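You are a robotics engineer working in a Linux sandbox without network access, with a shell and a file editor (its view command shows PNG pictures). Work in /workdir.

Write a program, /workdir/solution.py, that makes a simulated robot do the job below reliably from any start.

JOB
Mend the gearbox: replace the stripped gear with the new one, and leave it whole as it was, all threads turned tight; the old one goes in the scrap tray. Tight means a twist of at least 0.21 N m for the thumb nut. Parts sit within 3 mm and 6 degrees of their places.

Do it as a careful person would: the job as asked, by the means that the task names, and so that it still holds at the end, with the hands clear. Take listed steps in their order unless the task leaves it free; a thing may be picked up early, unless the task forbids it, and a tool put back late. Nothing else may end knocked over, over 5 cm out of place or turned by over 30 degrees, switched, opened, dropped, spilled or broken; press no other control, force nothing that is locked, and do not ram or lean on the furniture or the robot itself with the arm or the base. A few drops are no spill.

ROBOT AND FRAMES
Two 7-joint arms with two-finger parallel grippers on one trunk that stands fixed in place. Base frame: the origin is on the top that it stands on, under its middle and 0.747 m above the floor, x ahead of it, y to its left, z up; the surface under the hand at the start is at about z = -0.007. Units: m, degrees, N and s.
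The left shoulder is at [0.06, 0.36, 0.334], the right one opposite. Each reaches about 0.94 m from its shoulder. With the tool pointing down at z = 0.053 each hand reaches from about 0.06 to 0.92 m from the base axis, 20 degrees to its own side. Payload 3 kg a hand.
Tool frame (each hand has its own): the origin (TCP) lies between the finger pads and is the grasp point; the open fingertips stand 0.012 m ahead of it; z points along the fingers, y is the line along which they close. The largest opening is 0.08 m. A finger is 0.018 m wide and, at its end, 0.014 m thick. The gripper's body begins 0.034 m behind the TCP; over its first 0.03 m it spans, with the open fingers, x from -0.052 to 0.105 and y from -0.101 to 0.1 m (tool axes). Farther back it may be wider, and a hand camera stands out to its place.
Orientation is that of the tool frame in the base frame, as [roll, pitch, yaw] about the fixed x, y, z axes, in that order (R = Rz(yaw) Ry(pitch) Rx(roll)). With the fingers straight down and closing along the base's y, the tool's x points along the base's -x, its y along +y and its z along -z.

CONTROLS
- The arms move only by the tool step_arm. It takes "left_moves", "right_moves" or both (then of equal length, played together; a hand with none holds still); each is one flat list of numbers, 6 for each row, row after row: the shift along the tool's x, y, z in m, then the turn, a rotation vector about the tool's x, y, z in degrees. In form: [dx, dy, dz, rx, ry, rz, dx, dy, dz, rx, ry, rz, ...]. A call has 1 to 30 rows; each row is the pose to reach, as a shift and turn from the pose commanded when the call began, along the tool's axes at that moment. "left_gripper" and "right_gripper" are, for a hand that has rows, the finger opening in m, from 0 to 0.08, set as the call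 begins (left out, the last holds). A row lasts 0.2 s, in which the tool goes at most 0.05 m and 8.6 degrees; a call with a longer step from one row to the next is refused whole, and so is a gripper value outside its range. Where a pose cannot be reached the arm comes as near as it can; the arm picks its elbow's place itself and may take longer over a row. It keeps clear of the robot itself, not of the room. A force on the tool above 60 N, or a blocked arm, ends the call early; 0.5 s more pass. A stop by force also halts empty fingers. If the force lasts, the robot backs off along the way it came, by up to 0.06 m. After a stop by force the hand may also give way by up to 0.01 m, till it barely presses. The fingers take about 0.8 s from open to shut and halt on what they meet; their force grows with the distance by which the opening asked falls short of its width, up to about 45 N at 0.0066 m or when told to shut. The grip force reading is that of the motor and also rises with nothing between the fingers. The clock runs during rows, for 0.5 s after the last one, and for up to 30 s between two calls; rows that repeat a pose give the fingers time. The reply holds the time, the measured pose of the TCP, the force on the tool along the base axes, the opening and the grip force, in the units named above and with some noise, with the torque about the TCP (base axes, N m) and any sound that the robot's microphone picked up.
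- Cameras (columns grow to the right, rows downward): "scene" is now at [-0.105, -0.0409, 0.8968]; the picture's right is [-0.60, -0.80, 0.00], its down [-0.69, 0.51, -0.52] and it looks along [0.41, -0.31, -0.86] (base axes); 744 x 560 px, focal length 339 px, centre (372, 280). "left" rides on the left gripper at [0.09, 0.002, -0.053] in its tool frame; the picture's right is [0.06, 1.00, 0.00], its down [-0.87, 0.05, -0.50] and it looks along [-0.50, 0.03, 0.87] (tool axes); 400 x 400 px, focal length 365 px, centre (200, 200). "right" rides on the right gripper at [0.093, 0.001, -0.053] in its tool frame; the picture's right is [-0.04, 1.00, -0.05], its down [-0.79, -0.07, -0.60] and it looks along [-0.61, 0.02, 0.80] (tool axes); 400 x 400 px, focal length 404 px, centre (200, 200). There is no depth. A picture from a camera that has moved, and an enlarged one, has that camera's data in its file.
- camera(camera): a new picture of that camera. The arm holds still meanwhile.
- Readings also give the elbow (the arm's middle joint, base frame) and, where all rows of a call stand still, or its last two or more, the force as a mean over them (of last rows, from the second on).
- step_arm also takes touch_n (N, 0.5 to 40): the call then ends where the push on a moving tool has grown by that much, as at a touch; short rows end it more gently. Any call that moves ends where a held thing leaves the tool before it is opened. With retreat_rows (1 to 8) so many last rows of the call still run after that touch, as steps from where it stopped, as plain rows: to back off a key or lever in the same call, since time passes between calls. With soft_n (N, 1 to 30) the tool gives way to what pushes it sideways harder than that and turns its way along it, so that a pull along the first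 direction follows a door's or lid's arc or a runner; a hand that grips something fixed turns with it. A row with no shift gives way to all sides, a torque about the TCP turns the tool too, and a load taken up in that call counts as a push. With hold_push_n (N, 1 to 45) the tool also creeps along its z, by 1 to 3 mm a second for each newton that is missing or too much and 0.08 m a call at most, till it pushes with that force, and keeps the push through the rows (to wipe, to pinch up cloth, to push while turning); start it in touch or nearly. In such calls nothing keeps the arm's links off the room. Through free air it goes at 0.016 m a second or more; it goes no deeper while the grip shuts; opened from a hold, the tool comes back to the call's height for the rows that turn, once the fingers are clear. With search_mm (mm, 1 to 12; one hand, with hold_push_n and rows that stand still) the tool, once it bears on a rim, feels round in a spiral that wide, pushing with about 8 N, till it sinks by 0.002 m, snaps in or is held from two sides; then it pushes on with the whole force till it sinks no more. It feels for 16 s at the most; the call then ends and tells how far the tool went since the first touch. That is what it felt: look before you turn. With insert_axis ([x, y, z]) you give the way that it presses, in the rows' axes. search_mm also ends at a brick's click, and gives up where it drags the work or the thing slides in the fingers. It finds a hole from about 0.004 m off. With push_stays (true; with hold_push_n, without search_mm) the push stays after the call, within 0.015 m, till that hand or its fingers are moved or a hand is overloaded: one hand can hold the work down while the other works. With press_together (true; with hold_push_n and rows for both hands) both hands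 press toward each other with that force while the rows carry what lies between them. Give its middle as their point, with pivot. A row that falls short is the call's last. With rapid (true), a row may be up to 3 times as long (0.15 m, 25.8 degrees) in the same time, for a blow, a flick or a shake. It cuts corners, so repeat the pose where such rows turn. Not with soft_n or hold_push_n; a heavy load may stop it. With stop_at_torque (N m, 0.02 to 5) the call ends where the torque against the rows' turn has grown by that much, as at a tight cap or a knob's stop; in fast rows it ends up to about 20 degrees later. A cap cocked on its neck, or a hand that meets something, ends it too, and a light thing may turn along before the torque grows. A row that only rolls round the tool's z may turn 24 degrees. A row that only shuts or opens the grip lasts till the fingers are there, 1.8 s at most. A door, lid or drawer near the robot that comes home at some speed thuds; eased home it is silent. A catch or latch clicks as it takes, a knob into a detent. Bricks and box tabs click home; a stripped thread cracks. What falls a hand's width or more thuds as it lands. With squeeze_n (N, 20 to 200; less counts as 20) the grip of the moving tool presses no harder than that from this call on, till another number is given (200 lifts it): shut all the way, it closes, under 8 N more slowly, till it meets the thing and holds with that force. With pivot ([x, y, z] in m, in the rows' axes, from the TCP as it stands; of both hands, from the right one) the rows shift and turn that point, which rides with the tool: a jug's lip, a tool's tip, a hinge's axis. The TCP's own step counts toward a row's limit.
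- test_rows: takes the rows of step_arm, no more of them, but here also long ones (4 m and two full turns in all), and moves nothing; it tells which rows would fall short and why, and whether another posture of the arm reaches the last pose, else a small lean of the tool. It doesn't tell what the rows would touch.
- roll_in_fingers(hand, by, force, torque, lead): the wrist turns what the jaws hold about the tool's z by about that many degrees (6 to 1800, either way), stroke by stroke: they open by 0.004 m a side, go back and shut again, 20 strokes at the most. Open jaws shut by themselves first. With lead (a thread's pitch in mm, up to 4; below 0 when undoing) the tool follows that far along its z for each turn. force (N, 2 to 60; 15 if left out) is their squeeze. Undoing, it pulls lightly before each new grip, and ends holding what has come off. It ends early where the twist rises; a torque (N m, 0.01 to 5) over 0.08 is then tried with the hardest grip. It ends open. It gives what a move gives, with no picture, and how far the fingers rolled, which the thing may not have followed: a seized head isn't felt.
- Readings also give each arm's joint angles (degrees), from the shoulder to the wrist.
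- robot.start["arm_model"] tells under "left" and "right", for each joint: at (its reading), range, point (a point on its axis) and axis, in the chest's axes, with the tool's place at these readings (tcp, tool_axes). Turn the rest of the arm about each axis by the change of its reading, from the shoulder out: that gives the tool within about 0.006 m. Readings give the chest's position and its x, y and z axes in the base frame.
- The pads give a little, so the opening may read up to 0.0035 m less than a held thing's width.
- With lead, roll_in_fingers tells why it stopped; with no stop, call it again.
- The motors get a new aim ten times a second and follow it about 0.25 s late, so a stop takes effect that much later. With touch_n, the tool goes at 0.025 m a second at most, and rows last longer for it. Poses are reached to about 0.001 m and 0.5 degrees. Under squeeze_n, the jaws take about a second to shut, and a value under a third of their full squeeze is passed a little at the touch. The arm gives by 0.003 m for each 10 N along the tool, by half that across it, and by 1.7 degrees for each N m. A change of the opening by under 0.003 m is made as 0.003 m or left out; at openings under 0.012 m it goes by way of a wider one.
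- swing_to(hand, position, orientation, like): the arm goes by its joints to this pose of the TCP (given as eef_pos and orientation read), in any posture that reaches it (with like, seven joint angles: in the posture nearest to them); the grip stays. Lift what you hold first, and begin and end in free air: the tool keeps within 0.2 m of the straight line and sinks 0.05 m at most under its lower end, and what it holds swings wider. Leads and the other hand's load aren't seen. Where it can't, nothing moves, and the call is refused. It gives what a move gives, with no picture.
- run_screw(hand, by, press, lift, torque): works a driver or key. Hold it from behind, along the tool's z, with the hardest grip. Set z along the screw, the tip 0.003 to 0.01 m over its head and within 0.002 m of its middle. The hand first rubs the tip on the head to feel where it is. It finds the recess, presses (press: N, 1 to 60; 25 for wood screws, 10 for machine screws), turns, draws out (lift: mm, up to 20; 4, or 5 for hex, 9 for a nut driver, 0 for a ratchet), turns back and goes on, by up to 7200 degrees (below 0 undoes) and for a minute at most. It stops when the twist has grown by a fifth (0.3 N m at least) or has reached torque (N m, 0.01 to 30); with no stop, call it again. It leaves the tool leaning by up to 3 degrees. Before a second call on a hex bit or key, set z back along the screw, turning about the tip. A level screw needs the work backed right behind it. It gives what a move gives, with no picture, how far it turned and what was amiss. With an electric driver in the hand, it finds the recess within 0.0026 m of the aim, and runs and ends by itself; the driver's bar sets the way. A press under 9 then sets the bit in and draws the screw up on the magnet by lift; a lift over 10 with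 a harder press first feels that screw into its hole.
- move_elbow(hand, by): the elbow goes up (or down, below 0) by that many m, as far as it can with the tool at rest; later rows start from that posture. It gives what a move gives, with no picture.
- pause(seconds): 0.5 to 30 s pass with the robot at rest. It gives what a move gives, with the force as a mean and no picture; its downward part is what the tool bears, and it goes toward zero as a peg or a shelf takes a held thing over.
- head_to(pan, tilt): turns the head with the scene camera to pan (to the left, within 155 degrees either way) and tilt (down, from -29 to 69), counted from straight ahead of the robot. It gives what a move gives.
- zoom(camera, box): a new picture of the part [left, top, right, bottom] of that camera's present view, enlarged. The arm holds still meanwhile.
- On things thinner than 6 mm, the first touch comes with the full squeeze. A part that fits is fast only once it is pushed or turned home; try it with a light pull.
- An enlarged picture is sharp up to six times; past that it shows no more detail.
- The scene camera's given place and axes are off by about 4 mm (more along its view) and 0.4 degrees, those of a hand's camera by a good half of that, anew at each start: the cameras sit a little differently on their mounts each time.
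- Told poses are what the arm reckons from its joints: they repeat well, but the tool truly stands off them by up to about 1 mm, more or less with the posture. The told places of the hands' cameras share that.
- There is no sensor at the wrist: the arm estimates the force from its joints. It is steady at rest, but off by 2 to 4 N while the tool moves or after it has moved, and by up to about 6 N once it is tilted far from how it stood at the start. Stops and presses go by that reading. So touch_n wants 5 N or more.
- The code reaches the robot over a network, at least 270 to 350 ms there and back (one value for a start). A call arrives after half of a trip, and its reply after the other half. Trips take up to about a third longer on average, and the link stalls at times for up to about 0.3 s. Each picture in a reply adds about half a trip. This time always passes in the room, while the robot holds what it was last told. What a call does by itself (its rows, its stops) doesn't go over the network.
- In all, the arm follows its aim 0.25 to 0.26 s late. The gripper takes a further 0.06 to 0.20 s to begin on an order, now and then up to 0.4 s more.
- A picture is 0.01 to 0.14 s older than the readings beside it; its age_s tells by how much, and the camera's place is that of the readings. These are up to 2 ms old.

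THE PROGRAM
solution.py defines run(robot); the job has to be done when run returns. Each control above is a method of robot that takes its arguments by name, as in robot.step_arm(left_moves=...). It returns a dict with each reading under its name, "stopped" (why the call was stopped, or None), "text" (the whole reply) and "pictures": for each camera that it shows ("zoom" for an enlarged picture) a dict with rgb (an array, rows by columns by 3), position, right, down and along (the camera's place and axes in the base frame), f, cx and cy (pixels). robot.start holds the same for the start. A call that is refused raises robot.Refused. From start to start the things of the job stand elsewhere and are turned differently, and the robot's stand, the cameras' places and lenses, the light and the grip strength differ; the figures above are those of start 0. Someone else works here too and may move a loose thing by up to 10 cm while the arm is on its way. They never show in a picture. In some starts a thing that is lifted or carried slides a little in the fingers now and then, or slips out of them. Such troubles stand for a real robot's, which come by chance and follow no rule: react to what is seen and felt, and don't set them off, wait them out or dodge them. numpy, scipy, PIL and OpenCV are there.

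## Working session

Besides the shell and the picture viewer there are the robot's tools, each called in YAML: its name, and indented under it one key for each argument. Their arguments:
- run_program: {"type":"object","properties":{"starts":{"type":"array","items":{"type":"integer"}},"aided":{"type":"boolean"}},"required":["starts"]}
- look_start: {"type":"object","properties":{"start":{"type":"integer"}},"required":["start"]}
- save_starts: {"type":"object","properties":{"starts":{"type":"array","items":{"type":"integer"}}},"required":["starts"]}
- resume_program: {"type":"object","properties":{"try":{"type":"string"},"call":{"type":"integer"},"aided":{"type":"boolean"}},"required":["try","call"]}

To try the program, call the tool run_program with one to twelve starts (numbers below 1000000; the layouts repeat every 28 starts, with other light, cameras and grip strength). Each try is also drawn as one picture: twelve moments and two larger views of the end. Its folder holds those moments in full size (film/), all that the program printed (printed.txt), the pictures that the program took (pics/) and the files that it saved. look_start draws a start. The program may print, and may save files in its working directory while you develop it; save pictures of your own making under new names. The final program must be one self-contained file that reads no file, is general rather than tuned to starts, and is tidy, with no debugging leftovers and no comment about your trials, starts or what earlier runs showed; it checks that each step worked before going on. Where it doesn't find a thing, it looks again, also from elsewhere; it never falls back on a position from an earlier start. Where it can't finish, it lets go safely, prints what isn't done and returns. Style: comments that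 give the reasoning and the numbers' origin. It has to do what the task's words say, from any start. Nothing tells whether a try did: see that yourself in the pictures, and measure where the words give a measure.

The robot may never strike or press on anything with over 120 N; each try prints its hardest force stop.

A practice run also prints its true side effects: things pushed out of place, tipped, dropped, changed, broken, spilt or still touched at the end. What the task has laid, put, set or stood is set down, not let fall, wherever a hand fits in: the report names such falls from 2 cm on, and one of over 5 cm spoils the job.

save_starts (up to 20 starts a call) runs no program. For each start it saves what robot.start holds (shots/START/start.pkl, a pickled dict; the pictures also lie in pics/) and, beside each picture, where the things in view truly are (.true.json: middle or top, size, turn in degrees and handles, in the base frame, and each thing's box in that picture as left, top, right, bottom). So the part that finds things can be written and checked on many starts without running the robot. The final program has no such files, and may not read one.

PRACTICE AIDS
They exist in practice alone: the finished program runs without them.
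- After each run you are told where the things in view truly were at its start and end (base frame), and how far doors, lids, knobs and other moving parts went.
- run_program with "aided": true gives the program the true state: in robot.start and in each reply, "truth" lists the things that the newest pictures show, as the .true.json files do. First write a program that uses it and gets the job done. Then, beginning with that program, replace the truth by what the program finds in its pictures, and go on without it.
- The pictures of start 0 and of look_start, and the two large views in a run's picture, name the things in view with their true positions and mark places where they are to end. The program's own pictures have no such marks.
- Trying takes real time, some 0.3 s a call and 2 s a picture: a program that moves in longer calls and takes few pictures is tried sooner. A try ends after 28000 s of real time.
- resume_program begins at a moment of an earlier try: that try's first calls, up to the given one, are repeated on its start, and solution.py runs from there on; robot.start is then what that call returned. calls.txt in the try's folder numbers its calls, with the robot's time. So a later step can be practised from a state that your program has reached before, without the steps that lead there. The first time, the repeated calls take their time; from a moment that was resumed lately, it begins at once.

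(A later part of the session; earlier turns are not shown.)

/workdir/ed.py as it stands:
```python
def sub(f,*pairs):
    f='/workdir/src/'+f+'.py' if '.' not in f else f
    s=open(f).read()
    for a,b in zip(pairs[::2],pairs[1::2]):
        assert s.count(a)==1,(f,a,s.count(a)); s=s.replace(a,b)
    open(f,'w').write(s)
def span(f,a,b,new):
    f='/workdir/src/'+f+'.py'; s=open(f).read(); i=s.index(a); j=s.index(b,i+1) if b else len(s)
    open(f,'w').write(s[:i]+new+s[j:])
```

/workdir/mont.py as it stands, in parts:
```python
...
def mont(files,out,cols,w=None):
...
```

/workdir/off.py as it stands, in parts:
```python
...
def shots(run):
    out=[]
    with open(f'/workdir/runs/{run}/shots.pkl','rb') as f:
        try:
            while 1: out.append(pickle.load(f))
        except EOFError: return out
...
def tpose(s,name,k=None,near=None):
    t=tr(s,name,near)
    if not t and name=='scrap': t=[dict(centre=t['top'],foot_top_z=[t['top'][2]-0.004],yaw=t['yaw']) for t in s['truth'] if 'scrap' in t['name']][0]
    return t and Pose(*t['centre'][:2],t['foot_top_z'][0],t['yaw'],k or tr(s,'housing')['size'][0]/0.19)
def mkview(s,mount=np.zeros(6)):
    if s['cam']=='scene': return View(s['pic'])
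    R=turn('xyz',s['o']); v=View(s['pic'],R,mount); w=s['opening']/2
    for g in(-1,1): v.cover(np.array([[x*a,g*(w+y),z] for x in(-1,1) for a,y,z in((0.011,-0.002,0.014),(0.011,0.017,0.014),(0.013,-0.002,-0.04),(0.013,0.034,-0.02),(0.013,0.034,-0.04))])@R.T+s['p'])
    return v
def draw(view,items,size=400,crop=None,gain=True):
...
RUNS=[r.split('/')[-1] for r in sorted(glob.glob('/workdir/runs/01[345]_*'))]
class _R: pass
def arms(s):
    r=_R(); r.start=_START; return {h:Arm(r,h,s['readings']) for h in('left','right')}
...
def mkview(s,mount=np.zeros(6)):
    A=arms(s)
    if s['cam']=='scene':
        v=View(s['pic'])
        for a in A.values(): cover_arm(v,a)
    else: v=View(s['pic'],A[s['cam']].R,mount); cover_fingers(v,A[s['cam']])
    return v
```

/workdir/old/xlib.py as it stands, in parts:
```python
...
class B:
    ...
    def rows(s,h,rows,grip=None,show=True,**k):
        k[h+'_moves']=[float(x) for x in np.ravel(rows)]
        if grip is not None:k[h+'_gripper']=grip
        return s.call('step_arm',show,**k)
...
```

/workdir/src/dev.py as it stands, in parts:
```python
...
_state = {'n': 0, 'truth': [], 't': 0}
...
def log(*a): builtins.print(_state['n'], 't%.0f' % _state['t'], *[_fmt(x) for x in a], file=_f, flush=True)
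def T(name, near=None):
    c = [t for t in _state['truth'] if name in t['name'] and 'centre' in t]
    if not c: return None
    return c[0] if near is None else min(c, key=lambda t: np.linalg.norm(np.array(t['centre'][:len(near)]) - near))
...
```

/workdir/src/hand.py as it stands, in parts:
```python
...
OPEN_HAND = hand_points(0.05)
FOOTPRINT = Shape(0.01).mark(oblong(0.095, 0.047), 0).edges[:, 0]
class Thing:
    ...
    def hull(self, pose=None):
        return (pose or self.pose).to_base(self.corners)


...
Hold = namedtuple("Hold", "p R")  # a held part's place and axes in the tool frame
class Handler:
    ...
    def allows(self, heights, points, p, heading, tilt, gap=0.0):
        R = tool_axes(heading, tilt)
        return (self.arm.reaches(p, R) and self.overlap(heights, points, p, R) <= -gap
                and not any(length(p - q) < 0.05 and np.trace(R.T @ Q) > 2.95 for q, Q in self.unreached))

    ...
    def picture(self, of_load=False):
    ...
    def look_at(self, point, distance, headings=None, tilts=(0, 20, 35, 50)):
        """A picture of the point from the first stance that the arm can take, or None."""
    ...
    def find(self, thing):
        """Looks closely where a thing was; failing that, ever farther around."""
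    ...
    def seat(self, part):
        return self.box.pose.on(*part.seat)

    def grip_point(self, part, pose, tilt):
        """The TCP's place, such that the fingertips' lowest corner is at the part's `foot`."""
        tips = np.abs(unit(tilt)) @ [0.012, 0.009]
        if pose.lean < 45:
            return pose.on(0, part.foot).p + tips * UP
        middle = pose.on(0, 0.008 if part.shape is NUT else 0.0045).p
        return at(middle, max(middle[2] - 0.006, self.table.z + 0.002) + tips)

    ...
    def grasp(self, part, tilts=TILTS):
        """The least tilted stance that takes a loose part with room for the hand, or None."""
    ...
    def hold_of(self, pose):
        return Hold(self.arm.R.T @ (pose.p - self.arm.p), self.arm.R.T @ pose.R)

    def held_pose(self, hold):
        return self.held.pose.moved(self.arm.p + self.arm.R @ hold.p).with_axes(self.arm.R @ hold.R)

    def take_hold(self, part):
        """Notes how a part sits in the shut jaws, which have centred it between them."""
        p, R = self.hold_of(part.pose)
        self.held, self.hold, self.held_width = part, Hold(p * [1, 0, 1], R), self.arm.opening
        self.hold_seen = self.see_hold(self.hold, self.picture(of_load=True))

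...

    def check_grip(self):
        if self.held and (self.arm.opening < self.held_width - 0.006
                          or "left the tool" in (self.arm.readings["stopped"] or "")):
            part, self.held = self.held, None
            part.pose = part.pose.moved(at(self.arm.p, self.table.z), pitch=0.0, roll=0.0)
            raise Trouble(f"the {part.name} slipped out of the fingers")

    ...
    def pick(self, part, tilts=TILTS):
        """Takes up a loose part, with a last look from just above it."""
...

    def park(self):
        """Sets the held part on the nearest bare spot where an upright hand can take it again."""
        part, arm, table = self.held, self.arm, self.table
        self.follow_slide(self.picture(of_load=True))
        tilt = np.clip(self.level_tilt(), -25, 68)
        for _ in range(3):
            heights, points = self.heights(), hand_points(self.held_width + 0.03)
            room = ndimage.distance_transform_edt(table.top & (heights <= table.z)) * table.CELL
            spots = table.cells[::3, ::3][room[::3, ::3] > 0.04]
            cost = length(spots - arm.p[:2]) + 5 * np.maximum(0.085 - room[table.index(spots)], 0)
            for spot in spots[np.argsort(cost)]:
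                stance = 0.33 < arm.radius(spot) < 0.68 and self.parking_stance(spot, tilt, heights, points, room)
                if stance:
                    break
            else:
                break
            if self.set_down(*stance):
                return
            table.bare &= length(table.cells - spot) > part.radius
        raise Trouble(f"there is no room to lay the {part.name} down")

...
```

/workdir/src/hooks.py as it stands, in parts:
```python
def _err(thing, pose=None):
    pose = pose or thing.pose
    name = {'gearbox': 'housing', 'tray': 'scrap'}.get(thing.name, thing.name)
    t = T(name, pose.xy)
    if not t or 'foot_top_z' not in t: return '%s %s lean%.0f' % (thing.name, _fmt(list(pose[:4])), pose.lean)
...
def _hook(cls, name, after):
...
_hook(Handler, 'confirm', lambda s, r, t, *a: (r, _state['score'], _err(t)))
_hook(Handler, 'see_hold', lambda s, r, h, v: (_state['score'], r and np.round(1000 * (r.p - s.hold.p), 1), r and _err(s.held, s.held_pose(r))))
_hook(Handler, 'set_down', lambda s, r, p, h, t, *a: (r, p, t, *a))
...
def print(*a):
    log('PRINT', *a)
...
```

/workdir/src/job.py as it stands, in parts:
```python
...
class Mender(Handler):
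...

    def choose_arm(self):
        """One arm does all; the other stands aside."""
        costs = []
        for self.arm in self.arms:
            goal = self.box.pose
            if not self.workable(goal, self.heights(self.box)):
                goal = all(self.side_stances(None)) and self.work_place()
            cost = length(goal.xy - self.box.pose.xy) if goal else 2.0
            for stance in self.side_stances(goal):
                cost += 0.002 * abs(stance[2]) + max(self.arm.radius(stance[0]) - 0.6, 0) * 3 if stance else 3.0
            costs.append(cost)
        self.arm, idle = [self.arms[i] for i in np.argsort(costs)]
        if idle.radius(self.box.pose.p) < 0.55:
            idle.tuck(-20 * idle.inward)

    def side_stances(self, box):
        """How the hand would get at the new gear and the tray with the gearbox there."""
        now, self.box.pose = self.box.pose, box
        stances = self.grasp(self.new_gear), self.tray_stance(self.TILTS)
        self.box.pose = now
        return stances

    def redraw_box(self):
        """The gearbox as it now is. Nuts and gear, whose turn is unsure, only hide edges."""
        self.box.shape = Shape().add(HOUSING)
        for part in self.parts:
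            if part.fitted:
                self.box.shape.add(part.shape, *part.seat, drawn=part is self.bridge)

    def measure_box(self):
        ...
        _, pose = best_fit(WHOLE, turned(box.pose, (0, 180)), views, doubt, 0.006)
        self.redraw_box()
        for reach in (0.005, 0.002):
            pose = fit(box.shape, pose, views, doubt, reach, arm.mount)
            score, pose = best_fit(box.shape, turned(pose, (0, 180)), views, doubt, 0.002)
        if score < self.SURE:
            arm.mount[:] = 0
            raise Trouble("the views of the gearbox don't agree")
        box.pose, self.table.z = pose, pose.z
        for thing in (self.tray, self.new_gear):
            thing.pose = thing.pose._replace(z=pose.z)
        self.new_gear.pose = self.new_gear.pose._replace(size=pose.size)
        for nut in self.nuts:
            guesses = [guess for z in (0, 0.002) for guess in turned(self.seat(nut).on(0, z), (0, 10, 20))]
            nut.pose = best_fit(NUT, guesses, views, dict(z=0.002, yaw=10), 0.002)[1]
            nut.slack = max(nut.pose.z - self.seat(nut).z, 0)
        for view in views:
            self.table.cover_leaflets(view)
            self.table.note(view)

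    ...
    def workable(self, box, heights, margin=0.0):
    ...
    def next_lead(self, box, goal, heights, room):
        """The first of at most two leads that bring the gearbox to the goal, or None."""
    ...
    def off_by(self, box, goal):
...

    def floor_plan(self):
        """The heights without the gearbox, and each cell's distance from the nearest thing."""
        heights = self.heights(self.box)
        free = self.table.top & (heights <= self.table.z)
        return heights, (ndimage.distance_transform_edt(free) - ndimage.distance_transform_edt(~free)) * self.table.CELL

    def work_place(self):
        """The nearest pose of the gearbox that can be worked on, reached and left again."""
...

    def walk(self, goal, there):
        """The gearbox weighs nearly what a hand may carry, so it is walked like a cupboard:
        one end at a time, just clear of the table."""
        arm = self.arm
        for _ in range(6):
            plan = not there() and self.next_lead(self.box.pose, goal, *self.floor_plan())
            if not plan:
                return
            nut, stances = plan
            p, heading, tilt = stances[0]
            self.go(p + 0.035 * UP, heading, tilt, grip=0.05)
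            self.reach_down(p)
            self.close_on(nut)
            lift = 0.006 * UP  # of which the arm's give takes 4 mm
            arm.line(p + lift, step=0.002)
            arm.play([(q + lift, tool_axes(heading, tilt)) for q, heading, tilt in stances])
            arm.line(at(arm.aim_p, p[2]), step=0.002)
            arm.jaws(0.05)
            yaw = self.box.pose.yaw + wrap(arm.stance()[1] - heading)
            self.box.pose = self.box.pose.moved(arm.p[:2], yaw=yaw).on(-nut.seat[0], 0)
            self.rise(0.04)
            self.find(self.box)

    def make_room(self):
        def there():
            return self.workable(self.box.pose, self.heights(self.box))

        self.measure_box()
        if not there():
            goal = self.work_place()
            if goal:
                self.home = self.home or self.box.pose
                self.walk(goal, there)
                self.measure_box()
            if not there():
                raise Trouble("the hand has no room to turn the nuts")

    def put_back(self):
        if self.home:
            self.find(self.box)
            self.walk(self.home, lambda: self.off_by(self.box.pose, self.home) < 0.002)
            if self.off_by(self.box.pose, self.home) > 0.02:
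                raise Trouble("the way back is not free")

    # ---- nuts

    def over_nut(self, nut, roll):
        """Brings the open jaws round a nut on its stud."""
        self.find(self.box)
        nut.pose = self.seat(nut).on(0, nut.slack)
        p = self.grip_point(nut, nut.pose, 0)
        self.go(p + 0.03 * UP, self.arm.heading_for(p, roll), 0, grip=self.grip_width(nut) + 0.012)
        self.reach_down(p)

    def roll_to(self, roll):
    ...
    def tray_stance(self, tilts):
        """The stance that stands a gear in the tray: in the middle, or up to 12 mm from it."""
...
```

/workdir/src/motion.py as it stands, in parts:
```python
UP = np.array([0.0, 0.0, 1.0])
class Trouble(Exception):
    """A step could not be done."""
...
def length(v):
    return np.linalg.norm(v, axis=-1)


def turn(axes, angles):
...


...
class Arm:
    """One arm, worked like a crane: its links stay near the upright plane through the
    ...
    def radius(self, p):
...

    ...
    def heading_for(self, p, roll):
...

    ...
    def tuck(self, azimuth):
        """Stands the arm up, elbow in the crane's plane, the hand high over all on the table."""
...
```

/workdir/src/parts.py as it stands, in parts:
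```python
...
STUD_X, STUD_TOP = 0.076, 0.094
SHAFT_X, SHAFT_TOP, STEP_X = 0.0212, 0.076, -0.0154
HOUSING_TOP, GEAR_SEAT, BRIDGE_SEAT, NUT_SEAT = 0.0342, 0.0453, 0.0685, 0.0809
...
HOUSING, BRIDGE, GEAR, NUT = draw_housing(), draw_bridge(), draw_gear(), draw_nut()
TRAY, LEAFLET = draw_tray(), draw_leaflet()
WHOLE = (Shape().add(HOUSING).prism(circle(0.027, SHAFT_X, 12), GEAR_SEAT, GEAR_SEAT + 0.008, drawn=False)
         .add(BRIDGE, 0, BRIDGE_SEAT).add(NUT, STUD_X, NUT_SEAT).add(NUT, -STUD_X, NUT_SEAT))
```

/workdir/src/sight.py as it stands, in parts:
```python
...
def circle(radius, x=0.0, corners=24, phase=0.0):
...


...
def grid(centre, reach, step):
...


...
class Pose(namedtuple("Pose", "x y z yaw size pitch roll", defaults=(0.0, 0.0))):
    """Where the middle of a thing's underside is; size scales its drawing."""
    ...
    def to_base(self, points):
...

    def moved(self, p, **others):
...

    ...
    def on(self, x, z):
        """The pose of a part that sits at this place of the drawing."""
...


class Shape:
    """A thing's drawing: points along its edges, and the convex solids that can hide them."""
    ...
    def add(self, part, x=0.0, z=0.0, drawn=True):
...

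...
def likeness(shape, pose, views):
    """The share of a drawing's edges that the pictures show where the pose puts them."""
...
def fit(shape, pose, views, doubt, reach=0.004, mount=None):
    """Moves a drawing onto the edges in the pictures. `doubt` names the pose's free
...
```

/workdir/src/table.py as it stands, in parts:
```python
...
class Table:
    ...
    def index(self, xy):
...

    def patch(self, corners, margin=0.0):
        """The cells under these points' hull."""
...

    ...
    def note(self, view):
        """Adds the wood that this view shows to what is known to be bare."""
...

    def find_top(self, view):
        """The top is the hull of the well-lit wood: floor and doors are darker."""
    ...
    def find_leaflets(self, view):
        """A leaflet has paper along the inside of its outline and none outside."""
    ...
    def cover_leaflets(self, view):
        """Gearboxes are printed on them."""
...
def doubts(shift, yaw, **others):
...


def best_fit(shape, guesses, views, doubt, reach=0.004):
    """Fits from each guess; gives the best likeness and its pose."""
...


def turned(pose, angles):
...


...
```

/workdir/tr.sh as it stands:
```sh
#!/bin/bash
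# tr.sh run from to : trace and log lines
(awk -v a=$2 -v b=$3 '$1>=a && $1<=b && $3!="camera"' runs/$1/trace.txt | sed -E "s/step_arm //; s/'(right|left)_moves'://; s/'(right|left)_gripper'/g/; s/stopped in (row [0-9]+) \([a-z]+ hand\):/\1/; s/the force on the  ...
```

View /workdir/v/a.png

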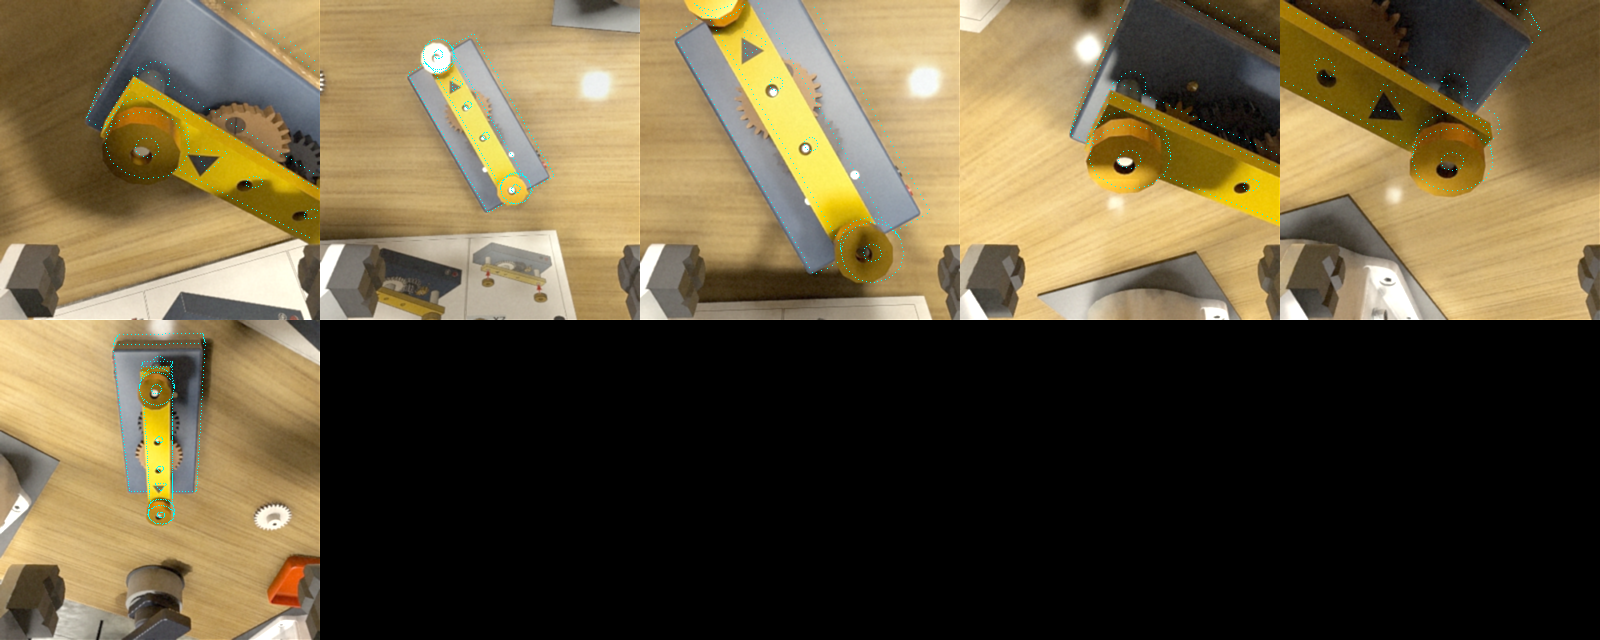

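```bash
cd /workdir && ./tr.sh 018_start25 222 300 200| grep -v "{" | cut -c1-150; grep -h offer runs/018*/log.txt | cut -d' ' -f4- | sed 's/gearbox//; s/ lean0\/0//g' | sort | cut -c1-100
```

```text
224 t520 refine True 0.68 tray err[0.1 0.3 -0.5] yaw0.7 lean0/0
226 t524 refine True 0.61 stripped gear err[0.7 0.4 0.2] yaw-0.1 lean0/0
228 t527 refine True 0.86 new gear err[-0.2 0.5 -0.5] yaw0.5 lean0/0
230 t530 refine True 0.77 new gear err[-0.3 0.5 -0.5] yaw0.5 lean0/0
234 t536 see_hold 0.55 [1.3,0.3,-0.7] new gear err[-0.2 0.9 0.5] yaw-0.2 lean1/0
236 t538 see_hold 0.49 [0.4,-0.1,0.1] new gear err[-0.0 0.5 -0.3] yaw-0.3 lean1/0
240 t546 set_down True [0.325,-0.56,0.024] 15 0
242 t548 refine True 0.81 new gear err[-0.2 0.5 -0.5] yaw0.5 lean0/0
244 t550 refine True 0.74 new gear err[-0.2 0.5 -0.5] yaw0.5 lean0/0
248 t556 see_hold 0.49 [0.1,-0.2,0.1] new gear err[0.5 0.4 -0.6] yaw0.1 lean1/0
251 t564 see_hold 0.32 [-2.5,-0.7,4.6] new gear err[0.2 0.6 2.7] yaw0.0 lean10/0
252 t566 offer new gear err[0.2 1.0 7.6] yaw-0.3 lean1/9 aim [-0.3,-0.4] gearbox err[0.6 0.4 -0.5] yaw0.3 lean0/0
254 t572 feel_for_hole 0.0228
256 t577 wiggle 0.0223
258 t585 feel_for_hole 0.0038
260 t590 wiggle 0.0036
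262 t594 wiggle 0.0035
264 t599 wiggle 0.0034
266 t604 wiggle 0.0031
266 t604 PRINT Trouble in fitting the new gear: the new gear does not go down to its seat
268 t608 see_hold 0.59 [0.4,0.3,2.6] new gear err[0.2 0.5 -0.2] yaw0.1 lean0/0
272 t618 set_down True [0.55,-0.08,0.028] 6.2 0
274 t622 refine True 0.74 new gear err[-0.5 0.1 -0.5] yaw-0.1 lean0/0
276 t624 refine True 0.67 new gear err[-0.9 0.0 -0.5] yaw-0.0 lean0/0
280 t629 see_hold 0.62 [-0.1,-0.1,0.3] new gear err[0.2 0.2 -0.9] yaw-0.6 lean0/0
283 t636 see_hold 0.62 [-2.7,0,1.7] new gear err[0.2 2.0 -1.4] yaw-0.3 lean2/0
284 t638 offer new gear err[0.2 2.0 -0.5] yaw0.8 lean0/2 aim [0.5,-0.4] gearbox err[0.6 0.4 -0.5] yaw0.3 lean0/0
286 t646 feel_for_hole -0.0003
291 t655 refine True 0.55 gearbox err[0.5 0.6 -0.5] yaw0.3 lean0/0
294 t660 sits True 0.7 [0.1,-0.1,1.1] new gear err[-0.3 0.5 -0.3] yaw0.1 lean0/0
296 t663 refine True 0.69 bridge err[-0.4 0.5 -0.5] yaw0.4 lean0/0
298 t667 refine True 0.87 bridge err[-0.3 0.2 -0.5] yaw0.3 lean0/0
bridge err[-0.0 0.2 0.3] yaw0.3 aim [0,-0.2]  err[-0.0 -0.6 -0.3] yaw0.3
bridge err[-0.2 0.5 -0.0] yaw0.3 aim [0.3,-0.1]  err[0.5 0.6 -0.5] yaw0.3
bridge err[-0.2 0.7 -0.6] yaw0.1 aim [0.3,0.6]  err[0.5 0.1 -0.2] yaw-0.0
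bridge err[0.1 -0.1 0.6] yaw0.1 lean1/1 aim [-0.1,0.3]  err[0.3 0.6 -0.7] yaw0.4
bridge err[0.1 -0.5 0.4] yaw-0.4 aim [-0.4,0.1]  err[0.5 0.5 0.5] yaw-0.5
bridge err[0.1 0.4 0.8] yaw0.3 aim [-0.5,0.3]  err[0.6 1.2 -0.1] yaw-0.7
bridge err[0.2 -0.1 0.1] yaw-0.4 aim [-0.4,0.4]  err[-0.5 0.5 -0.2] yaw-0.2
bridge err[0.3 -0.6 1.2] yaw0.4 lean0/1 aim [-0.7,-1]  err[1.0 0.5 -0.2] yaw-0.3
new gear err[-0.0 -0.5 -0.5] yaw-2.6 aim [-0.3,-0.4]  err[0.4 0.8 -0.7] yaw0.4
new gear err[-0.0 -0.5 0.4] yaw-0.5 aim [0.3,-0.1]  err[0.6 0.4 -0.2] yaw-0.3
new gear err[-0.1 -0.4 -0.6] yaw-0.1 lean1/0 aim [0,-0.5]  err[0.4 1.0 -0.1] yaw-0.6
new gear err[-0.1 0.9 -1.0] yaw-0.4 aim [0.3,0]  err[0.7 0.5 -0.2] yaw-0.1
new gear err[-0.2 0.2 0.3] yaw-0.3 aim [0.5,-0.3]  err[-0.3 0.4 -0.2] yaw-0.3
new gear err[-0.5 -0.2 -0.9] yaw0.8 lean1/0 aim [-0,0.2]  err[-0.0 -0.9 -0.3] yaw0.3
new gear err[0.0 0.1 -0.0] yaw-0.6 aim [0.8,0.2]  err[0.6 0.4 0.5] yaw-0.6
new gear err[0.2 1.0 7.6] yaw-0.3 lean1/9 aim [-0.3,-0.4]  err[0.6 0.4 -0.5] yaw0.3
new gear err[0.2 2.0 -0.5] yaw0.8 lean0/2 aim [0.5,-0.4]  err[0.6 0.4 -0.5] yaw0.3
thumb nut err[-0.1 0.4 0.2] yaw-0.2 aim [0,0]  err[-0.3 0.9 -0.2] yaw-0.4
thumb nut err[-0.1 0.6 0.6] yaw0.2 lean1/1 aim [-0.4,0.1]  err[-0.2 1.0 -0.1] yaw0.0
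thumb nut err[-0.2 -0.6 -0.4] yaw-0.0 aim [0.5,-0.5]  err[-0.4 0.3 -0.7] yaw-0.3
thumb nut err[-0.5 -0.0 0.1] yaw-1.0 aim [0.3,-0.5]  err[-0.1 0.9 0.5] yaw0.3
thumb nut err[-0.8 -0.6 0.3] yaw-1.1 aim [-0.2,-0.1]  err[0.6 -0.0 -0.5] yaw0.3
thumb nut err[-1.0 -0.3 -1.0] yaw0.1 lean1/0 aim [-0.4,-0.4]  err[0.1 -0.3 -0.5] yaw0.2
thumb nut err[-1.2 1.0 -1.5] yaw0.7 lean1/0 aim [-0.1,0.2]  err[0.5 0.4 -0.2] yaw0.4
thumb nut err[-1.7 -0.0 -1.1] yaw-0.5 lean1/0 aim [-0.1,-0]  err[0.6 0.7 -0.2] yaw-0.4
thumb nut err[-1.8 0.4 -0.2] yaw-0.1 lean1/0 aim [0.2,0.1]  err[-0.1 1.1 0.5] yaw-0.2
thumb nut err[-2.1 0.8 -1.5] yaw0.2 lean0/2 aim [-0.2,0.1]  err[0.1 0.2 -0.2] yaw0.1
thumb nut err[0.1 0.9 0.2] yaw-1.5 aim [0.4,0.5]  err[-0.3 0.7 -0.2] yaw-0.2
thumb nut err[0.3 -0.0 0.6] yaw6.4 aim [-0.3,0.1]  err[-0.1 1.1 -0.1] yaw-0.8
thumb nut err[0.4 -0.1 0.4] yaw0.3 aim [0.1,-0.7]  err[0.5 0.9 -0.7] yaw0.1
thumb nut err[0.8 0.5 0.4] yaw0.6 lean1/1 aim [0.2,0.5]  err[1.4 0.3 -0.2] yaw-0.3
thumb nut err[0.9 0.8 0.7] yaw0.9 lean1/3 aim [-0.3,0.3]  err[0.3 -0.5 -0.3] yaw0.5
thumb nut err[2.1 0.7 -0.1] yaw-0.3 lean0/2 aim [0.3,0.3]  err[0.0 -1.0 -0.3] yaw0.2
```

```bash
cd /workdir && cat > holds.py <<'E'
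from off import *
import re
def holds(r):
    L={int(l.split()[0]):l for l in open(f'runs/{r}/log.txt') if ' see_hold ' in l}; out=[]
    for s in shots(r):
        if s['n'] in L:
            R=turn('xyz',s['o']); p=np.array(s['p'])
            t=min((t for t in s['truth'] if t['name'] in('thumb nut','gear bridge','new gear','stripped gear') and 'centre' in t),key=lambda t:length(t['centre']-p))
            out.append((s,t,R.T@(t['centre']-p),L[s['n']]))
    return out
if __name__=='__main__':
  for d in sorted(glob.glob('runs/%s*'%sys.argv[1])):
    last=None; o=[]
    for s,t,q,l in holds(d[5:]):
        if last and s['n']-last[0]['n']<=4 and t['name']==last[1]['name'] or (last and s['tag'] and 'offer' in s['tag']):
            dq=1000*(q-last[2])
            if length(dq)>1.3: o.append('%d %s %s t%s'%(s['n'],t['name'][:5],np.round(dq,1),t['tilt']))
        last=s,t,q
    print(d[5:],o)
E
python3 holds.py '01[68]'; cat > t2.py <<'E'
from holds import *
ims=[]
for r,ns in(('018_start25',(248,251,280,283)),('018_start11',None),('018_start12',None)):
    H=[h for h in holds(r) if (h[0]['n'] in ns if ns else 'offer' in (h[0]['tag'] or ''))][:4]
    ims+=[draw(mkview(h[0]),[],400,gain=False) for h in H]
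mont(ims,'v/a.png',4)
E
python3 t2.py
```

```text
016_start11 []
016_start5 ['152 gear  [ 0.2 -0.2  3.1] t0']
016_start9 ['180 gear  [-0.4  1.3 -0.6] t0', '200 thumb [-1.3  0.4  0. ] t0', '267 thumb [-0.7  1.6  0.2] t0']
018_start11 ['336 thumb [0.8 0.9 0.8] t0']
018_start12 []
018_start18 ['165 gear  [-0.4  0.5  1.2] t0']
018_start2 []
018_start25 ['251 new g [-0.4  0.3  6.8] t0', '326 thumb [-1.3  0.2 -0.4] t0', '441 thumb [1.  1.  0.1] t0']
018_start26 []
018_start34 []
018_start4 []
018_start41 []
018_start7 []
```

View /workdir/v/a.png

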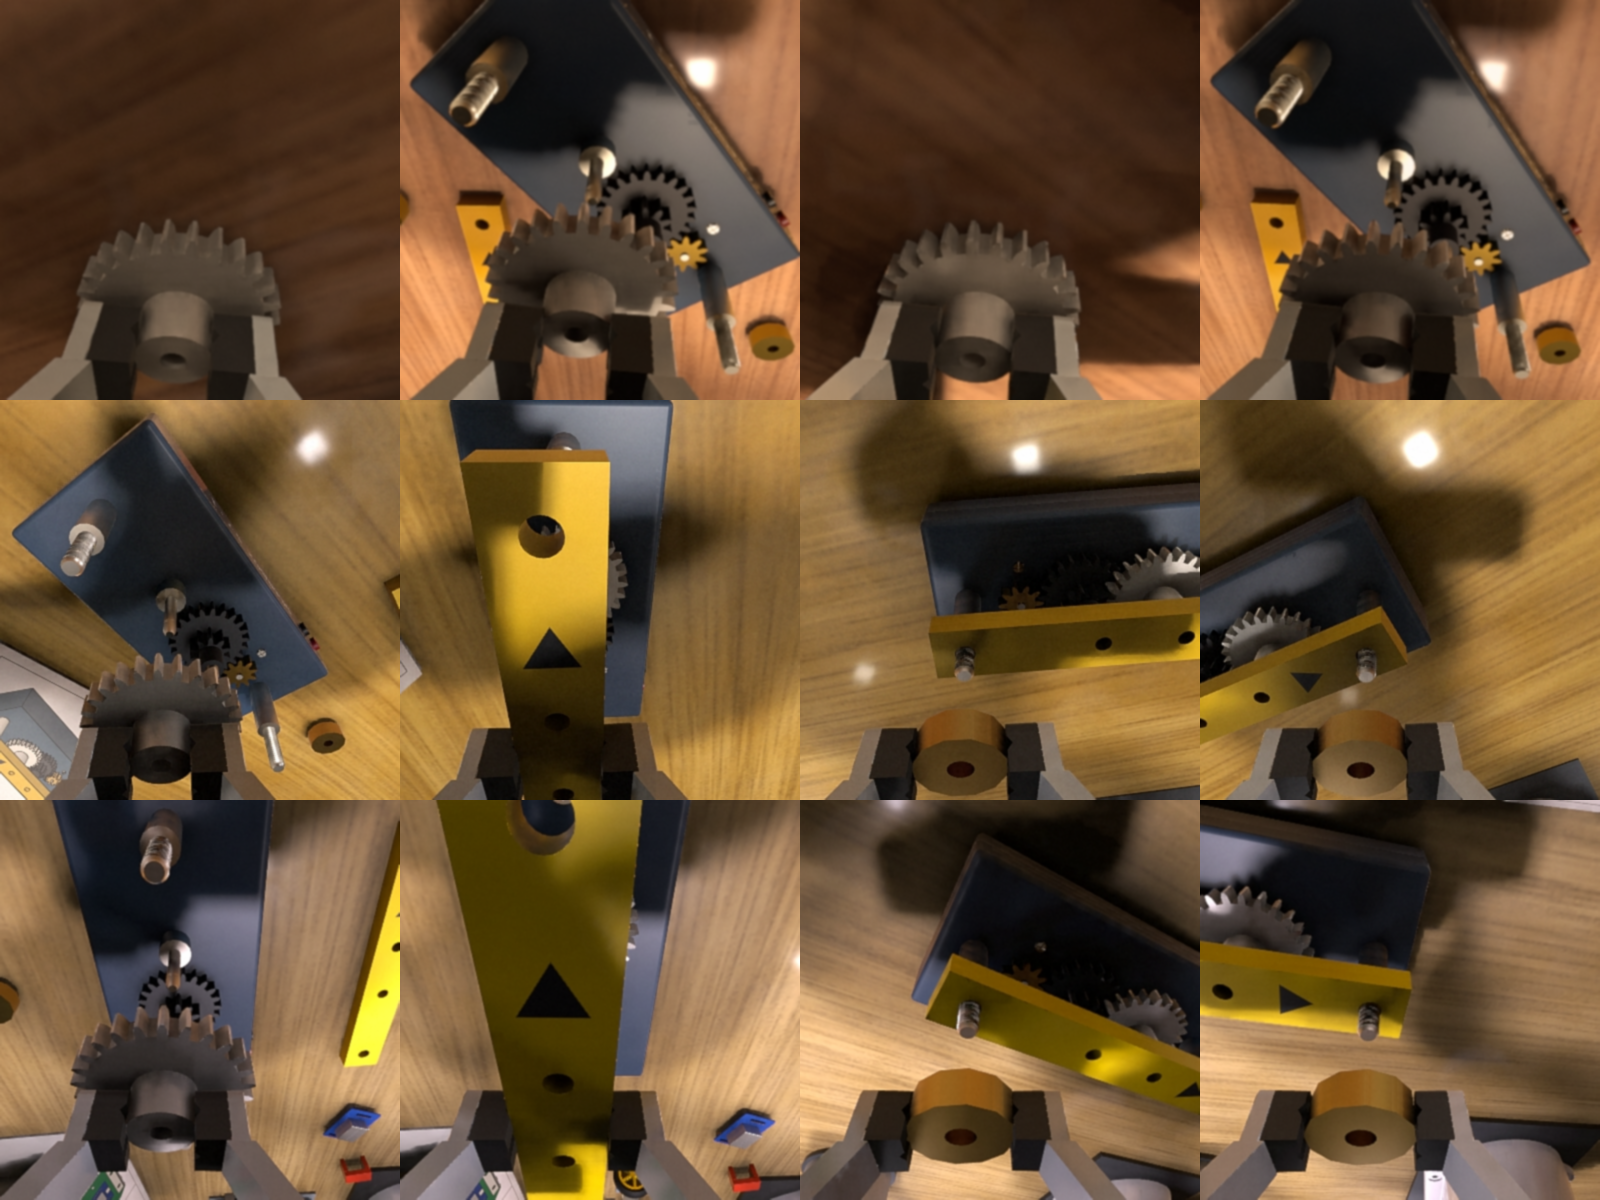

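```bash
cd /workdir && cat > cal.py <<'E'
from off import *
from multiprocessing import Pool
cv2.setNumThreads(1)
BARE=Shape().add(HOUSING).add(BRIDGE,0,BRIDGE_SEAT).add(GEAR,SHAFT_X,GEAR_SEAT,False).add(NUT,STUD_X,NUT_SEAT,False).add(NUT,-STUD_X,NUT_SEAT,False)
def sets(r):
    out=[];last=-99
    for s in shots(r):
        if s['tag']=='measure_box ':
            if s['n']-last>4: out.append([])
            out[-1].append(s); last=s['n']
    return out[:2]
doubt=doubts(0.005, 3, z=0.004, size=0.04)
def A(p,V,starts=1,reaches=(.008,.004,.002)):
    best=[]
    for m0 in [np.zeros(3),*np.eye(3)*.005,*np.eye(3)*-.005][:starts]:
        m=np.r_[m0,0,0,0]; q=p
        for re in reaches: q=fit(WHOLE,q,V,doubt,re,m)
        best.append((likeness(WHOLE,q,V),q,list(m)))
    _,q,m=max(best); m=np.array(m); fit(BARE,q,V,doubt,.002,m)
    sc=[likeness(BARE,t,V) for t in turned(q,(0,180))]; q=turned(q,(0,180))[np.argmax(sc)]
    return fit(BARE,q,V,doubt,.002,m),max(sc),abs(sc[0]-sc[1])
def one(r):
    rng=np.random.default_rng(1); out=[]
    for S in sets(r):
        V=[mkview(s) for s in S]; T=tpose(S[-1],'housing'); m=np.zeros(6)
        for re in(.008,.004): fit(WHOLE,T,V,dict(yaw=.3),re,m)
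        T=fit(BARE,T,V,doubts(.0005,.3,z=.0005,size=.003),.002,m); E=[v.told_eye+v.tool@m[:3] for v in V]; rows=[]
        for i in range(5):
            e=rng.normal(0,.0027,3)+rng.normal(0,.003)*np.array([-.55,0,.83])
            for v,a in zip(V,E): v.told_eye=a+v.tool@e
            p=T.moved(T.p+rng.normal(0,.0035,3),size=T.size+rng.normal(0,.02),yaw=T.yaw+180*(i%2)); row=[]
            for k in (dict(),dict(starts=7,reaches=(.008,.003))):
                q,sc,mg=A(p,V,**k); row.append([1000*length(q.on(.076,.08).p-T.on(.076,.08).p),1000*abs(q.z-T.z),sc,mg])
            rows.append(row)
        a=np.array(rows); print(r,len(S),np.round(m[:3]*1000,1),*[np.r_[a[:,j,:2].max(0).round(1),a[:,j,2:].min(0).round(3)] for j in(0,1)],flush=True)
if __name__=='__main__': Pool(2).map(one,[d[5:] for d in glob.glob('runs/018*')])
E
time timeout 570 python3 cal.py
```

```text
018_start7 6 [-2.3 -0.2  1.9] [154.1     3.7     0.182   0.003] [2.1   2.1   0.597 0.068]
018_start41 7 [ 2.8 -0.1 -2.3] [0.9   1.    0.457 0.038] [0.9   0.9   0.649 0.081]
018_start7 9 [-2.9 -0.6  1.4] [0.1   0.1   0.712 0.087] [0.1   0.1   0.715 0.087]
018_start41 9 [ 2.9 -0.4 -2.2] [0.1   0.1   0.699 0.087] [0.1   0.1   0.699 0.087]
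018_start18 4 [ 0.7 -0.5  1.5] [146.3     4.3     0.106   0.   ] [5.6   3.4   0.244 0.015]
018_start2 9 [-0.2 -1.5 -0.2] [5.6   4.3   0.257 0.006] [0.2   0.2   0.601 0.054]
018_start18 10 [ 0.4 -1.   1.9] [0.3   0.3   0.711 0.082] [0.3   0.3   0.71  0.081]
018_start2 10 [-0.  -1.8 -0.5] [0.1   0.2   0.581 0.056] [0.1   0.2   0.586 0.057]
018_start4 6 [ 5.8  2.5 -3.7] [144.9     4.8     0.245   0.008] [0.1   0.1   0.69  0.074]
018_start11 9 [ 3.3  1.6 -6.7] [0.1   0.1   0.673 0.071] [0.1   0.1   0.672 0.071]
018_start26 9 [-1.4  2.1  4.1] [0.2   0.3   0.646 0.079] [0.2   0.3   0.647 0.079]
018_start25 6 [ 0.1  0.6 -0.6] [138.4     8.4     0.391   0.   ] [4.1   4.2   0.519 0.053]
018_start34 25 [-1.7  2.4  2. ] [14.1   11.5    0.456  0.006] [0.2   0.3   0.564 0.064]
018_start25 9 [-0.2  0.7 -0.5] [0.3   0.3   0.605 0.067] [0.3   0.3   0.6   0.066]
018_start12 7 [-1.1  3.6  1.1] [1.3   1.6   0.629 0.069] [1.2   1.5   0.629 0.069]
018_start12 9 [-1.4  3.8  1.5] [0.2   0.1   0.657 0.085] [0.2   0.1   0.654 0.084]
real	4m15.436s
user	7m24.297s
sys	0m0.350s
```

```bash
cd /workdir && cat > t.py <<'E'
from ed import *
span('job','    def redraw_box','        box.pose, self.table.z = pose, pose.z','''    def drawing(self, *shown):
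        """The gearbox as it now is. Parts whose turn is unsure only hide edges."""
        shape = Shape().add(HOUSING)
        for part in self.parts:
            if part.fitted:
                shape.add(part.shape, *part.seat, drawn=part in shown)
        return shape

    def redraw_box(self):
        self.box.shape = self.drawing(self.bridge)

    def box_views(self):
        for end, distance, roll, tilt in ((-1, 0.13, -120, 0), (1, 0.13, -90, 0), (0, 0.33, -60, 35), (0, 0.17, -60, 35),
                                          (-1, 0.14, 0, 40), (1, 0.14, 0, 40), (0, 0.28, 0, 40), (1, 0.3, 60, 35),
                                          (-1, 0.13, 90, 0), (1, 0.13, 90, 0), (0, 0.33, 150, 0)):
            point = self.box.pose.on(end * STUD_X, NUT_SEAT).p
            headings = [self.arm.heading_for(point, roll * self.arm.sense + by) for by in (0, 25, -25)]
            yield self.look_at(point, distance, headings, sorted(range(0, 61, 10), key=lambda t: abs(t - tilt)))

    def measure_box(self):
        """Looks at the gearbox from all sides, near and far. An error in the camera's mount
        goes with the hand while the gearbox stays, which tells the two apart."""
        box, arm = self.box, self.arm
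        self.find(box)
        views = [view for view in self.box_views() if view]
        if not views:
            raise Trouble("the hand can't get a look at the gearbox")
        doubt, shape, fits = doubts(0.005, 3, z=0.004, size=0.04), self.drawing(self.bridge, *self.nuts), []
        # The mount may be off by more than the edges lie apart, so the fit starts from several.
        for shift in [np.zeros(3), *np.eye(3), *-np.eye(3), *product((-0.8, 0.8), repeat=3)]:
            pose, mount = box.pose, np.r_[0.005 * np.array(shift), 0, 0, 0]
            for reach in (0.008, 0.003):
                pose = fit(shape, pose, views, doubt, reach, mount)
            fits.append((likeness(shape, pose, views), pose, list(mount)))
        _, pose, arm.mount[:] = max(fits)
        self.redraw_box()
        pose = fit(box.shape, pose, views, doubt, 0.002, arm.mount)
        score, pose = best_fit(box.shape, turned(pose, (0, 180)), views, doubt, 0.002)  # the arrow tells the ends apart
        if score < 1.2 * self.SURE:
            arm.mount[:] = 0
            raise Trouble("the views of the gearbox don't agree")
''')
sub('job','''        for nut in self.nuts:
            guesses = [guess for z in (0, 0.002)''','''        for nut in [nut for nut in self.nuts if nut.pose is None]:
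            guesses = [guess for z in (0, 0.002)''')
span('hand','        self.hold_seen = self.see_hold','    def check_grip','''        pose = self.held_pose(self.hold)
        guesses = turned(pose, (0,) if part is self.bridge else np.arange(3) * part.period / 3)
        self.hold_seen = self.hold_of(best_fit(
            part.shape, guesses, [self.picture(of_load=True)], doubts(0.001, 4, z=0.001), 0.002)[1])

    def follow_slide(self, view):
        """Sees whether the part has slid in the fingers. Only the change from the last look
        counts, so that the errors of so flat a view drop out. A slide straight down is the
        likeliest change; any other has to fit clearly better."""
        shape, before = self.held.shape, self.hold_seen
        pose = self.held_pose(before)
        sunk = [pose.moved(pose.p - drop * UP) for drop in np.arange(-0.002, 0.011, 0.002)]
        tipped = [self.held_pose(Hold(turn("y", pitch) @ before.p + [x, 0, z], turn("y", pitch) @ before.R))
                  for x, z in [(0, 0), *circle(0.004, 0, 4)] for pitch in (0, -10, 10)]
        best = likeness(shape, pose, [view])
        for guesses, doubt, margin in ((sunk, dict(z=0.003), 0.02),
                                       (tipped, doubts(0.003, 5, z=0.003, pitch=6, roll=6), 0.12)):
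            score, seen = best_fit(shape, guesses, [view], doubt, 0.002)
            if score > max(best + margin, 0.8 * self.SURE):
                best, pose = score, seen
        now = self.hold_seen = self.hold_of(pose)
        self.hold = Hold(self.hold.p + now.p - before.p, now.R @ before.R.T @ self.hold.R)

''')
sub('hooks',"_hook(Handler, 'see_hold', lambda s, r, h, v: (_state['score'], r and np.round(1000 * (r.p - s.hold.p), 1), r and _err(s.held, s.held_pose(r))))",
"""def _th(s, r, p): _state['h'] = s.hold.p; return (' see_hold', _state['score'], _err(p, s.held_pose(s.hold)))
_hook(Handler, 'take_hold', _th)
_hook(Handler, 'follow_slide', lambda s, r, v: (' see_hold', np.round(1000 * (s.hold.p - _state['h']), 1), _err(s.held, s.held_pose(s.hold))))""")
E
python3 t.py; cat > t2.py <<'E'
from plan import *
from off import _R,_START
S=shots('018_start34'); rb=_R(); rb.start=_START; M=Mender(rb); T=M.table
V=[mkview(s) for s in S if s['n']<=32]; T.find_top(V[0]); T.find_leaflets(V[0])
for v in V: T.cover_leaflets(v); T.note(v)
T.z=-.009
for th,n in((M.box,'housing'),(M.new_gear,'new gear'),(M.tray,'scrap')):
    th.pose=tpose(S[-1],n,1.0 if n=='scrap' else None); T.bare|=T.patch(th.hull(),0.025)
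print(T.leaflets)
for M.arm in M.arms:
    h,room=M.floor_plan(); print(M.arm.side,[s and s[2] for s in M.side_stances(None)],M.work_place())
    for nut in M.nuts:
        print([(t,sum(M.allows(h,OPEN_HAND,M.grip_point(nut,M.seat(nut),t),hd,t) for hd in M.headings(M.seat(nut).p))) for t in M.TILTS], round(M.arm.radius(M.seat(nut).p),3))
cv2.imwrite('v/a.png',draw(V[0],[(LEAFLET,l) for l in T.leaflets],900))
E
python3 t2.py | sed 's/np.float64//g; s/np.int64//g'
```

```text
[Pose(x=(0.3917405663781443), y=(0.24353847227253264), z=-0.005, yaw=(17.34588785652004), size=(0.9965805661414074), pitch=0.0, roll=0.0)]
right [0, 0] None
[(0, (0)), (10, (0)), (-10, (0)), (15, (0)), (20, (0)), (-20, (0)), (25, (0)), (30, (0)), (35, (0)), (40, (0)), (45, (0)), (50, (0)), (55, (0)), (60, (0))] 0.641
[(0, (19)), (10, (19)), (-10, (19)), (15, (19)), (20, (19)), (-20, (19)), (25, (19)), (30, (16)), (35, (12)), (40, (10)), (45, (10)), (50, (10)), (55, (9)), (60, (9))] 0.522
left [0, 0] None
[(0, 0), (10, 0), (-10, 0), (15, 0), (20, 0), (-20, 0), (25, 0), (30, 0), (35, 0), (40, 0), (45, 5), (50, 7), (55, 7), (60, 9)] 0.159
[(0, 0), (10, 5), (-10, (3)), (15, 9), (20, 11), (-20, (6)), (25, 11), (30, 14), (35, 14), (40, 13), (45, 13), (50, (12)), (55, (12)), (60, (11))] 0.292
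```

```bash
cd /workdir && cat > t.py <<'E'
from ed import *
span('job','    def choose_arm','    def drawing','''    def choose_arm(self):
        """One arm does all; the other stands aside."""
        costs = []
        for self.arm in self.arms:
            goal, cost = self.box.pose, 0.0
            if not self.workable(goal, self.heights(self.box)):
                able = all(self.side_stances(None))
                goal = able and self.work_place()
                if not goal:
                    goal, cost = able and self.work_place(self.new_gear), 0.2
                cost += length(goal.xy - self.box.pose.xy) if goal else 2.0
            for stance in self.side_stances(None):
                cost += 0.002 * abs(stance[2]) + max(self.arm.radius(stance[0]) - 0.6, 0) * 3 if stance else 3.0
            costs.append(cost)
        self.arm, idle = [self.arms[i] for i in np.argsort(costs)]
        idle.tuck((-20 if idle.radius(self.box.pose.p) < 0.55 else 15) * idle.inward)

    def side_stances(self, box):
        """How the hand would get at the new gear and the tray with the gearbox there."""
        now, self.box.pose = self.box.pose, box
        stances = self.grasp(self.new_gear), self.tray_stance(self.TILTS)
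        self.box.pose = now
        return stances

''')
span('job','    def floor_plan','    def walk','''    def floor_plan(self, *ignored):
        """The heights without the gearbox, and each cell's distance from the nearest thing."""
        heights = self.heights(self.box, *ignored)
        free = self.table.top & (heights <= self.table.z)
        return heights, (ndimage.distance_transform_edt(free) - ndimage.distance_transform_edt(~free)) * self.table.CELL

    def work_place(self, *ignored):
        """The nearest pose of the gearbox that can be worked on, reached and left again."""
        box = self.box.pose
        heights, room = self.floor_plan(*ignored)
        wider = ndimage.maximum_filter(heights, 5)  # a walk ends up to 1 cm off
        goals = [(length(spot - box.xy) + 0.001 * abs(angle), box.moved(spot, yaw=box.yaw + angle))
                 for spot in grid(box.xy, 0.36, 0.015)
                 if 0.32 < self.arm.radius(spot) < 0.68 and room[self.table.index(spot)] > 0.055
                 for angle in range(-80, 81, 10)]
        goals = (goal for _, goal in sorted(goals) if room[self.table.index(goal.to_base(FOOTPRINT))].min() > 0.02
                 and self.workable(goal, wider, 0.012))
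        for goal in islice(goals, 150):
            if self.next_lead(box, goal, heights, room) and self.next_lead(goal, self.home or box, heights, room):
                gear, tray = self.side_stances(goal)
                if tray and (gear or ignored):
                    return goal
        return None

''')
span('job','    def make_room','    # ---- nuts','''    def make_room(self):
        def there():
            return self.workable(self.box.pose, self.heights(self.box))

        self.choose_arm()
        self.measure_box()
        self.home = self.home or self.box.pose
        if there():
            return
        for thing in (self.tray, self.new_gear):
            self.find(thing)
        goal = self.work_place()
        if not goal:
            goal = self.work_place(self.new_gear)
            if not goal:
                raise Trouble("there is no place where the hand can turn the nuts")
            self.pick(self.new_gear)
            self.park(self.table.patch(np.r_[self.box.hull(), self.box.hull(goal)], 0.03))
        self.walk(goal, there)
        self.measure_box()
        if not there():
            raise Trouble("the hand has no room to turn the nuts")

    def put_back(self):
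        self.find(self.box)
        self.home = self.home._replace(z=self.box.pose.z, size=self.box.pose.size)
        self.walk(self.home, lambda: self.off_by(self.box.pose, self.home) < 0.002)
        if self.off_by(self.box.pose, self.home) > 0.02:
            raise Trouble("the way back is not free")

''')
sub('hand','def park(self):','def park(self, taken=False):','table.top & (heights <= table.z)) * table.CELL','table.top & ~(taken | (heights > table.z))) * table.CELL')
E
python3 t.py; cat > plan.py <<'E'
from off import *
from off import _R,_START
from multiprocessing import Pool
import os
cv2.setNumThreads(1); Arm.tuck=lambda *a:None
def load(r):
    S=shots(r); S=[s for s in S if s['n']<40]; rb=_R(); rb.start=_START; M=Mender(rb); T=M.table; f=f'/tmp/tab{r}.pkl'
    if os.path.exists(f): T.top,T.bare,L=pickle.load(open(f,'rb')); T.leaflets=[Pose(*l) for l in L]
    else:
        V=[mkview(s) for s in S]; T.find_top(V[0]); T.find_leaflets(V[0])
        for v in V: T.cover_leaflets(v); T.note(v)
        pickle.dump((T.top,T.bare,[tuple(l) for l in T.leaflets]),open(f,'wb'))
    for th,n in((M.box,'housing'),(M.new_gear,'new gear'),(M.tray,'scrap')):
        th.pose=tpose(S[min(6,len(S)-1)] if n=='housing' else S[-1],n,1.0 if n=='scrap' else None)._replace(z=T.z); T.bare|=T.patch(th.hull(),0.025)
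    return M
def one(r):
    o=[]; rng=np.random.default_rng(int(r[9:]))
    for i in range(int(sys.argv[1])):
        M=load(r); T=M.table
        if i:
            for th in(M.box,M.new_gear,M.tray): th.pose=th.pose.moved(th.pose.xy+rng.normal(0,.012,2),yaw=th.pose.yaw+rng.normal(0,8))
            T.leaflets=[l.moved(l.xy+rng.normal(0,.01,2)) for l in T.leaflets]
        t0=time.time(); M.choose_arm(); t0=time.time()-t0
        g=M.box.pose if M.workable(M.box.pose,M.heights(M.box)) else M.work_place(); k=''
        if not g: g=M.work_place(M.new_gear); k='g'
        o.append('%s%s%s%s%s'%(M.arm.side[0],'%.0f'%(100*length(g.xy-M.box.pose.xy)) if g else 'XX',k,'' if all(M.side_stances(None)) else '!!','(%.0fs)'%t0 if t0>8 else ''))
    print(int(r[9:])%28,*o,flush=True)
if __name__=='__main__':
    R={int(r[9:])%28:r for r in RUNS+[d[5:] for d in sorted(glob.glob('runs/01[678]*'))]}
    Pool(2).map(one,[R[k] for k in (map(int,sys.argv[2:]) if sys.argv[2:] else sorted(R))],1)
E
time timeout 570 python3 plan.py 6
```

```text
0 r6 r8 r7 r9 r8 r8
1 r18 r18 r19 r18 r11g r19
2 l6 l6 l6 l6 l5 l8
3 r5 r5 r4 r6 r8 r6
4 r2 r0 r0 r0 r2 r2
5 r2 r2 r0 r3 r3 r0
7 r14 r14 r14 r15 r19 r17
8 r8 r9 r9 r8 r8 r6
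9 r0 r0 r3 r0 r0 r0
6 l12g r14g l11g r33 l11g l35(8s)
10 r5 r4 r6 r5 r5 r6
11 r0 r0 r0 r0 r0 r0
12 r20 r17 r20 r21 r18 r21
14 r11 r11 r8 r10 r10 r12
15 r0 r0 r0 r0 r0 r0
16 r2 r2 r0 r0 r0 r2
17 r13 r13 r14 r13 r13 r12
13 r10g r20 r22 r16 r26 r10g
20 r3 r5 r3 r2 r3 r2
21 r11 r12 r6 r0 r11 r14
18 r22(11s) r23(13s) r21 r21 r23 r17
23 r5 r6 r3 r5 r3 r3
24 r9 r9 r9 r9 r9 r12
25 r18 r20 r19 r22 r18 r18
26 r0 r3 r0 r0 r0 r0
27 r4 r3 r4 r3 r2 r3
real	2m33.475s
user	4m55.908s
sys	0m3.542s
```

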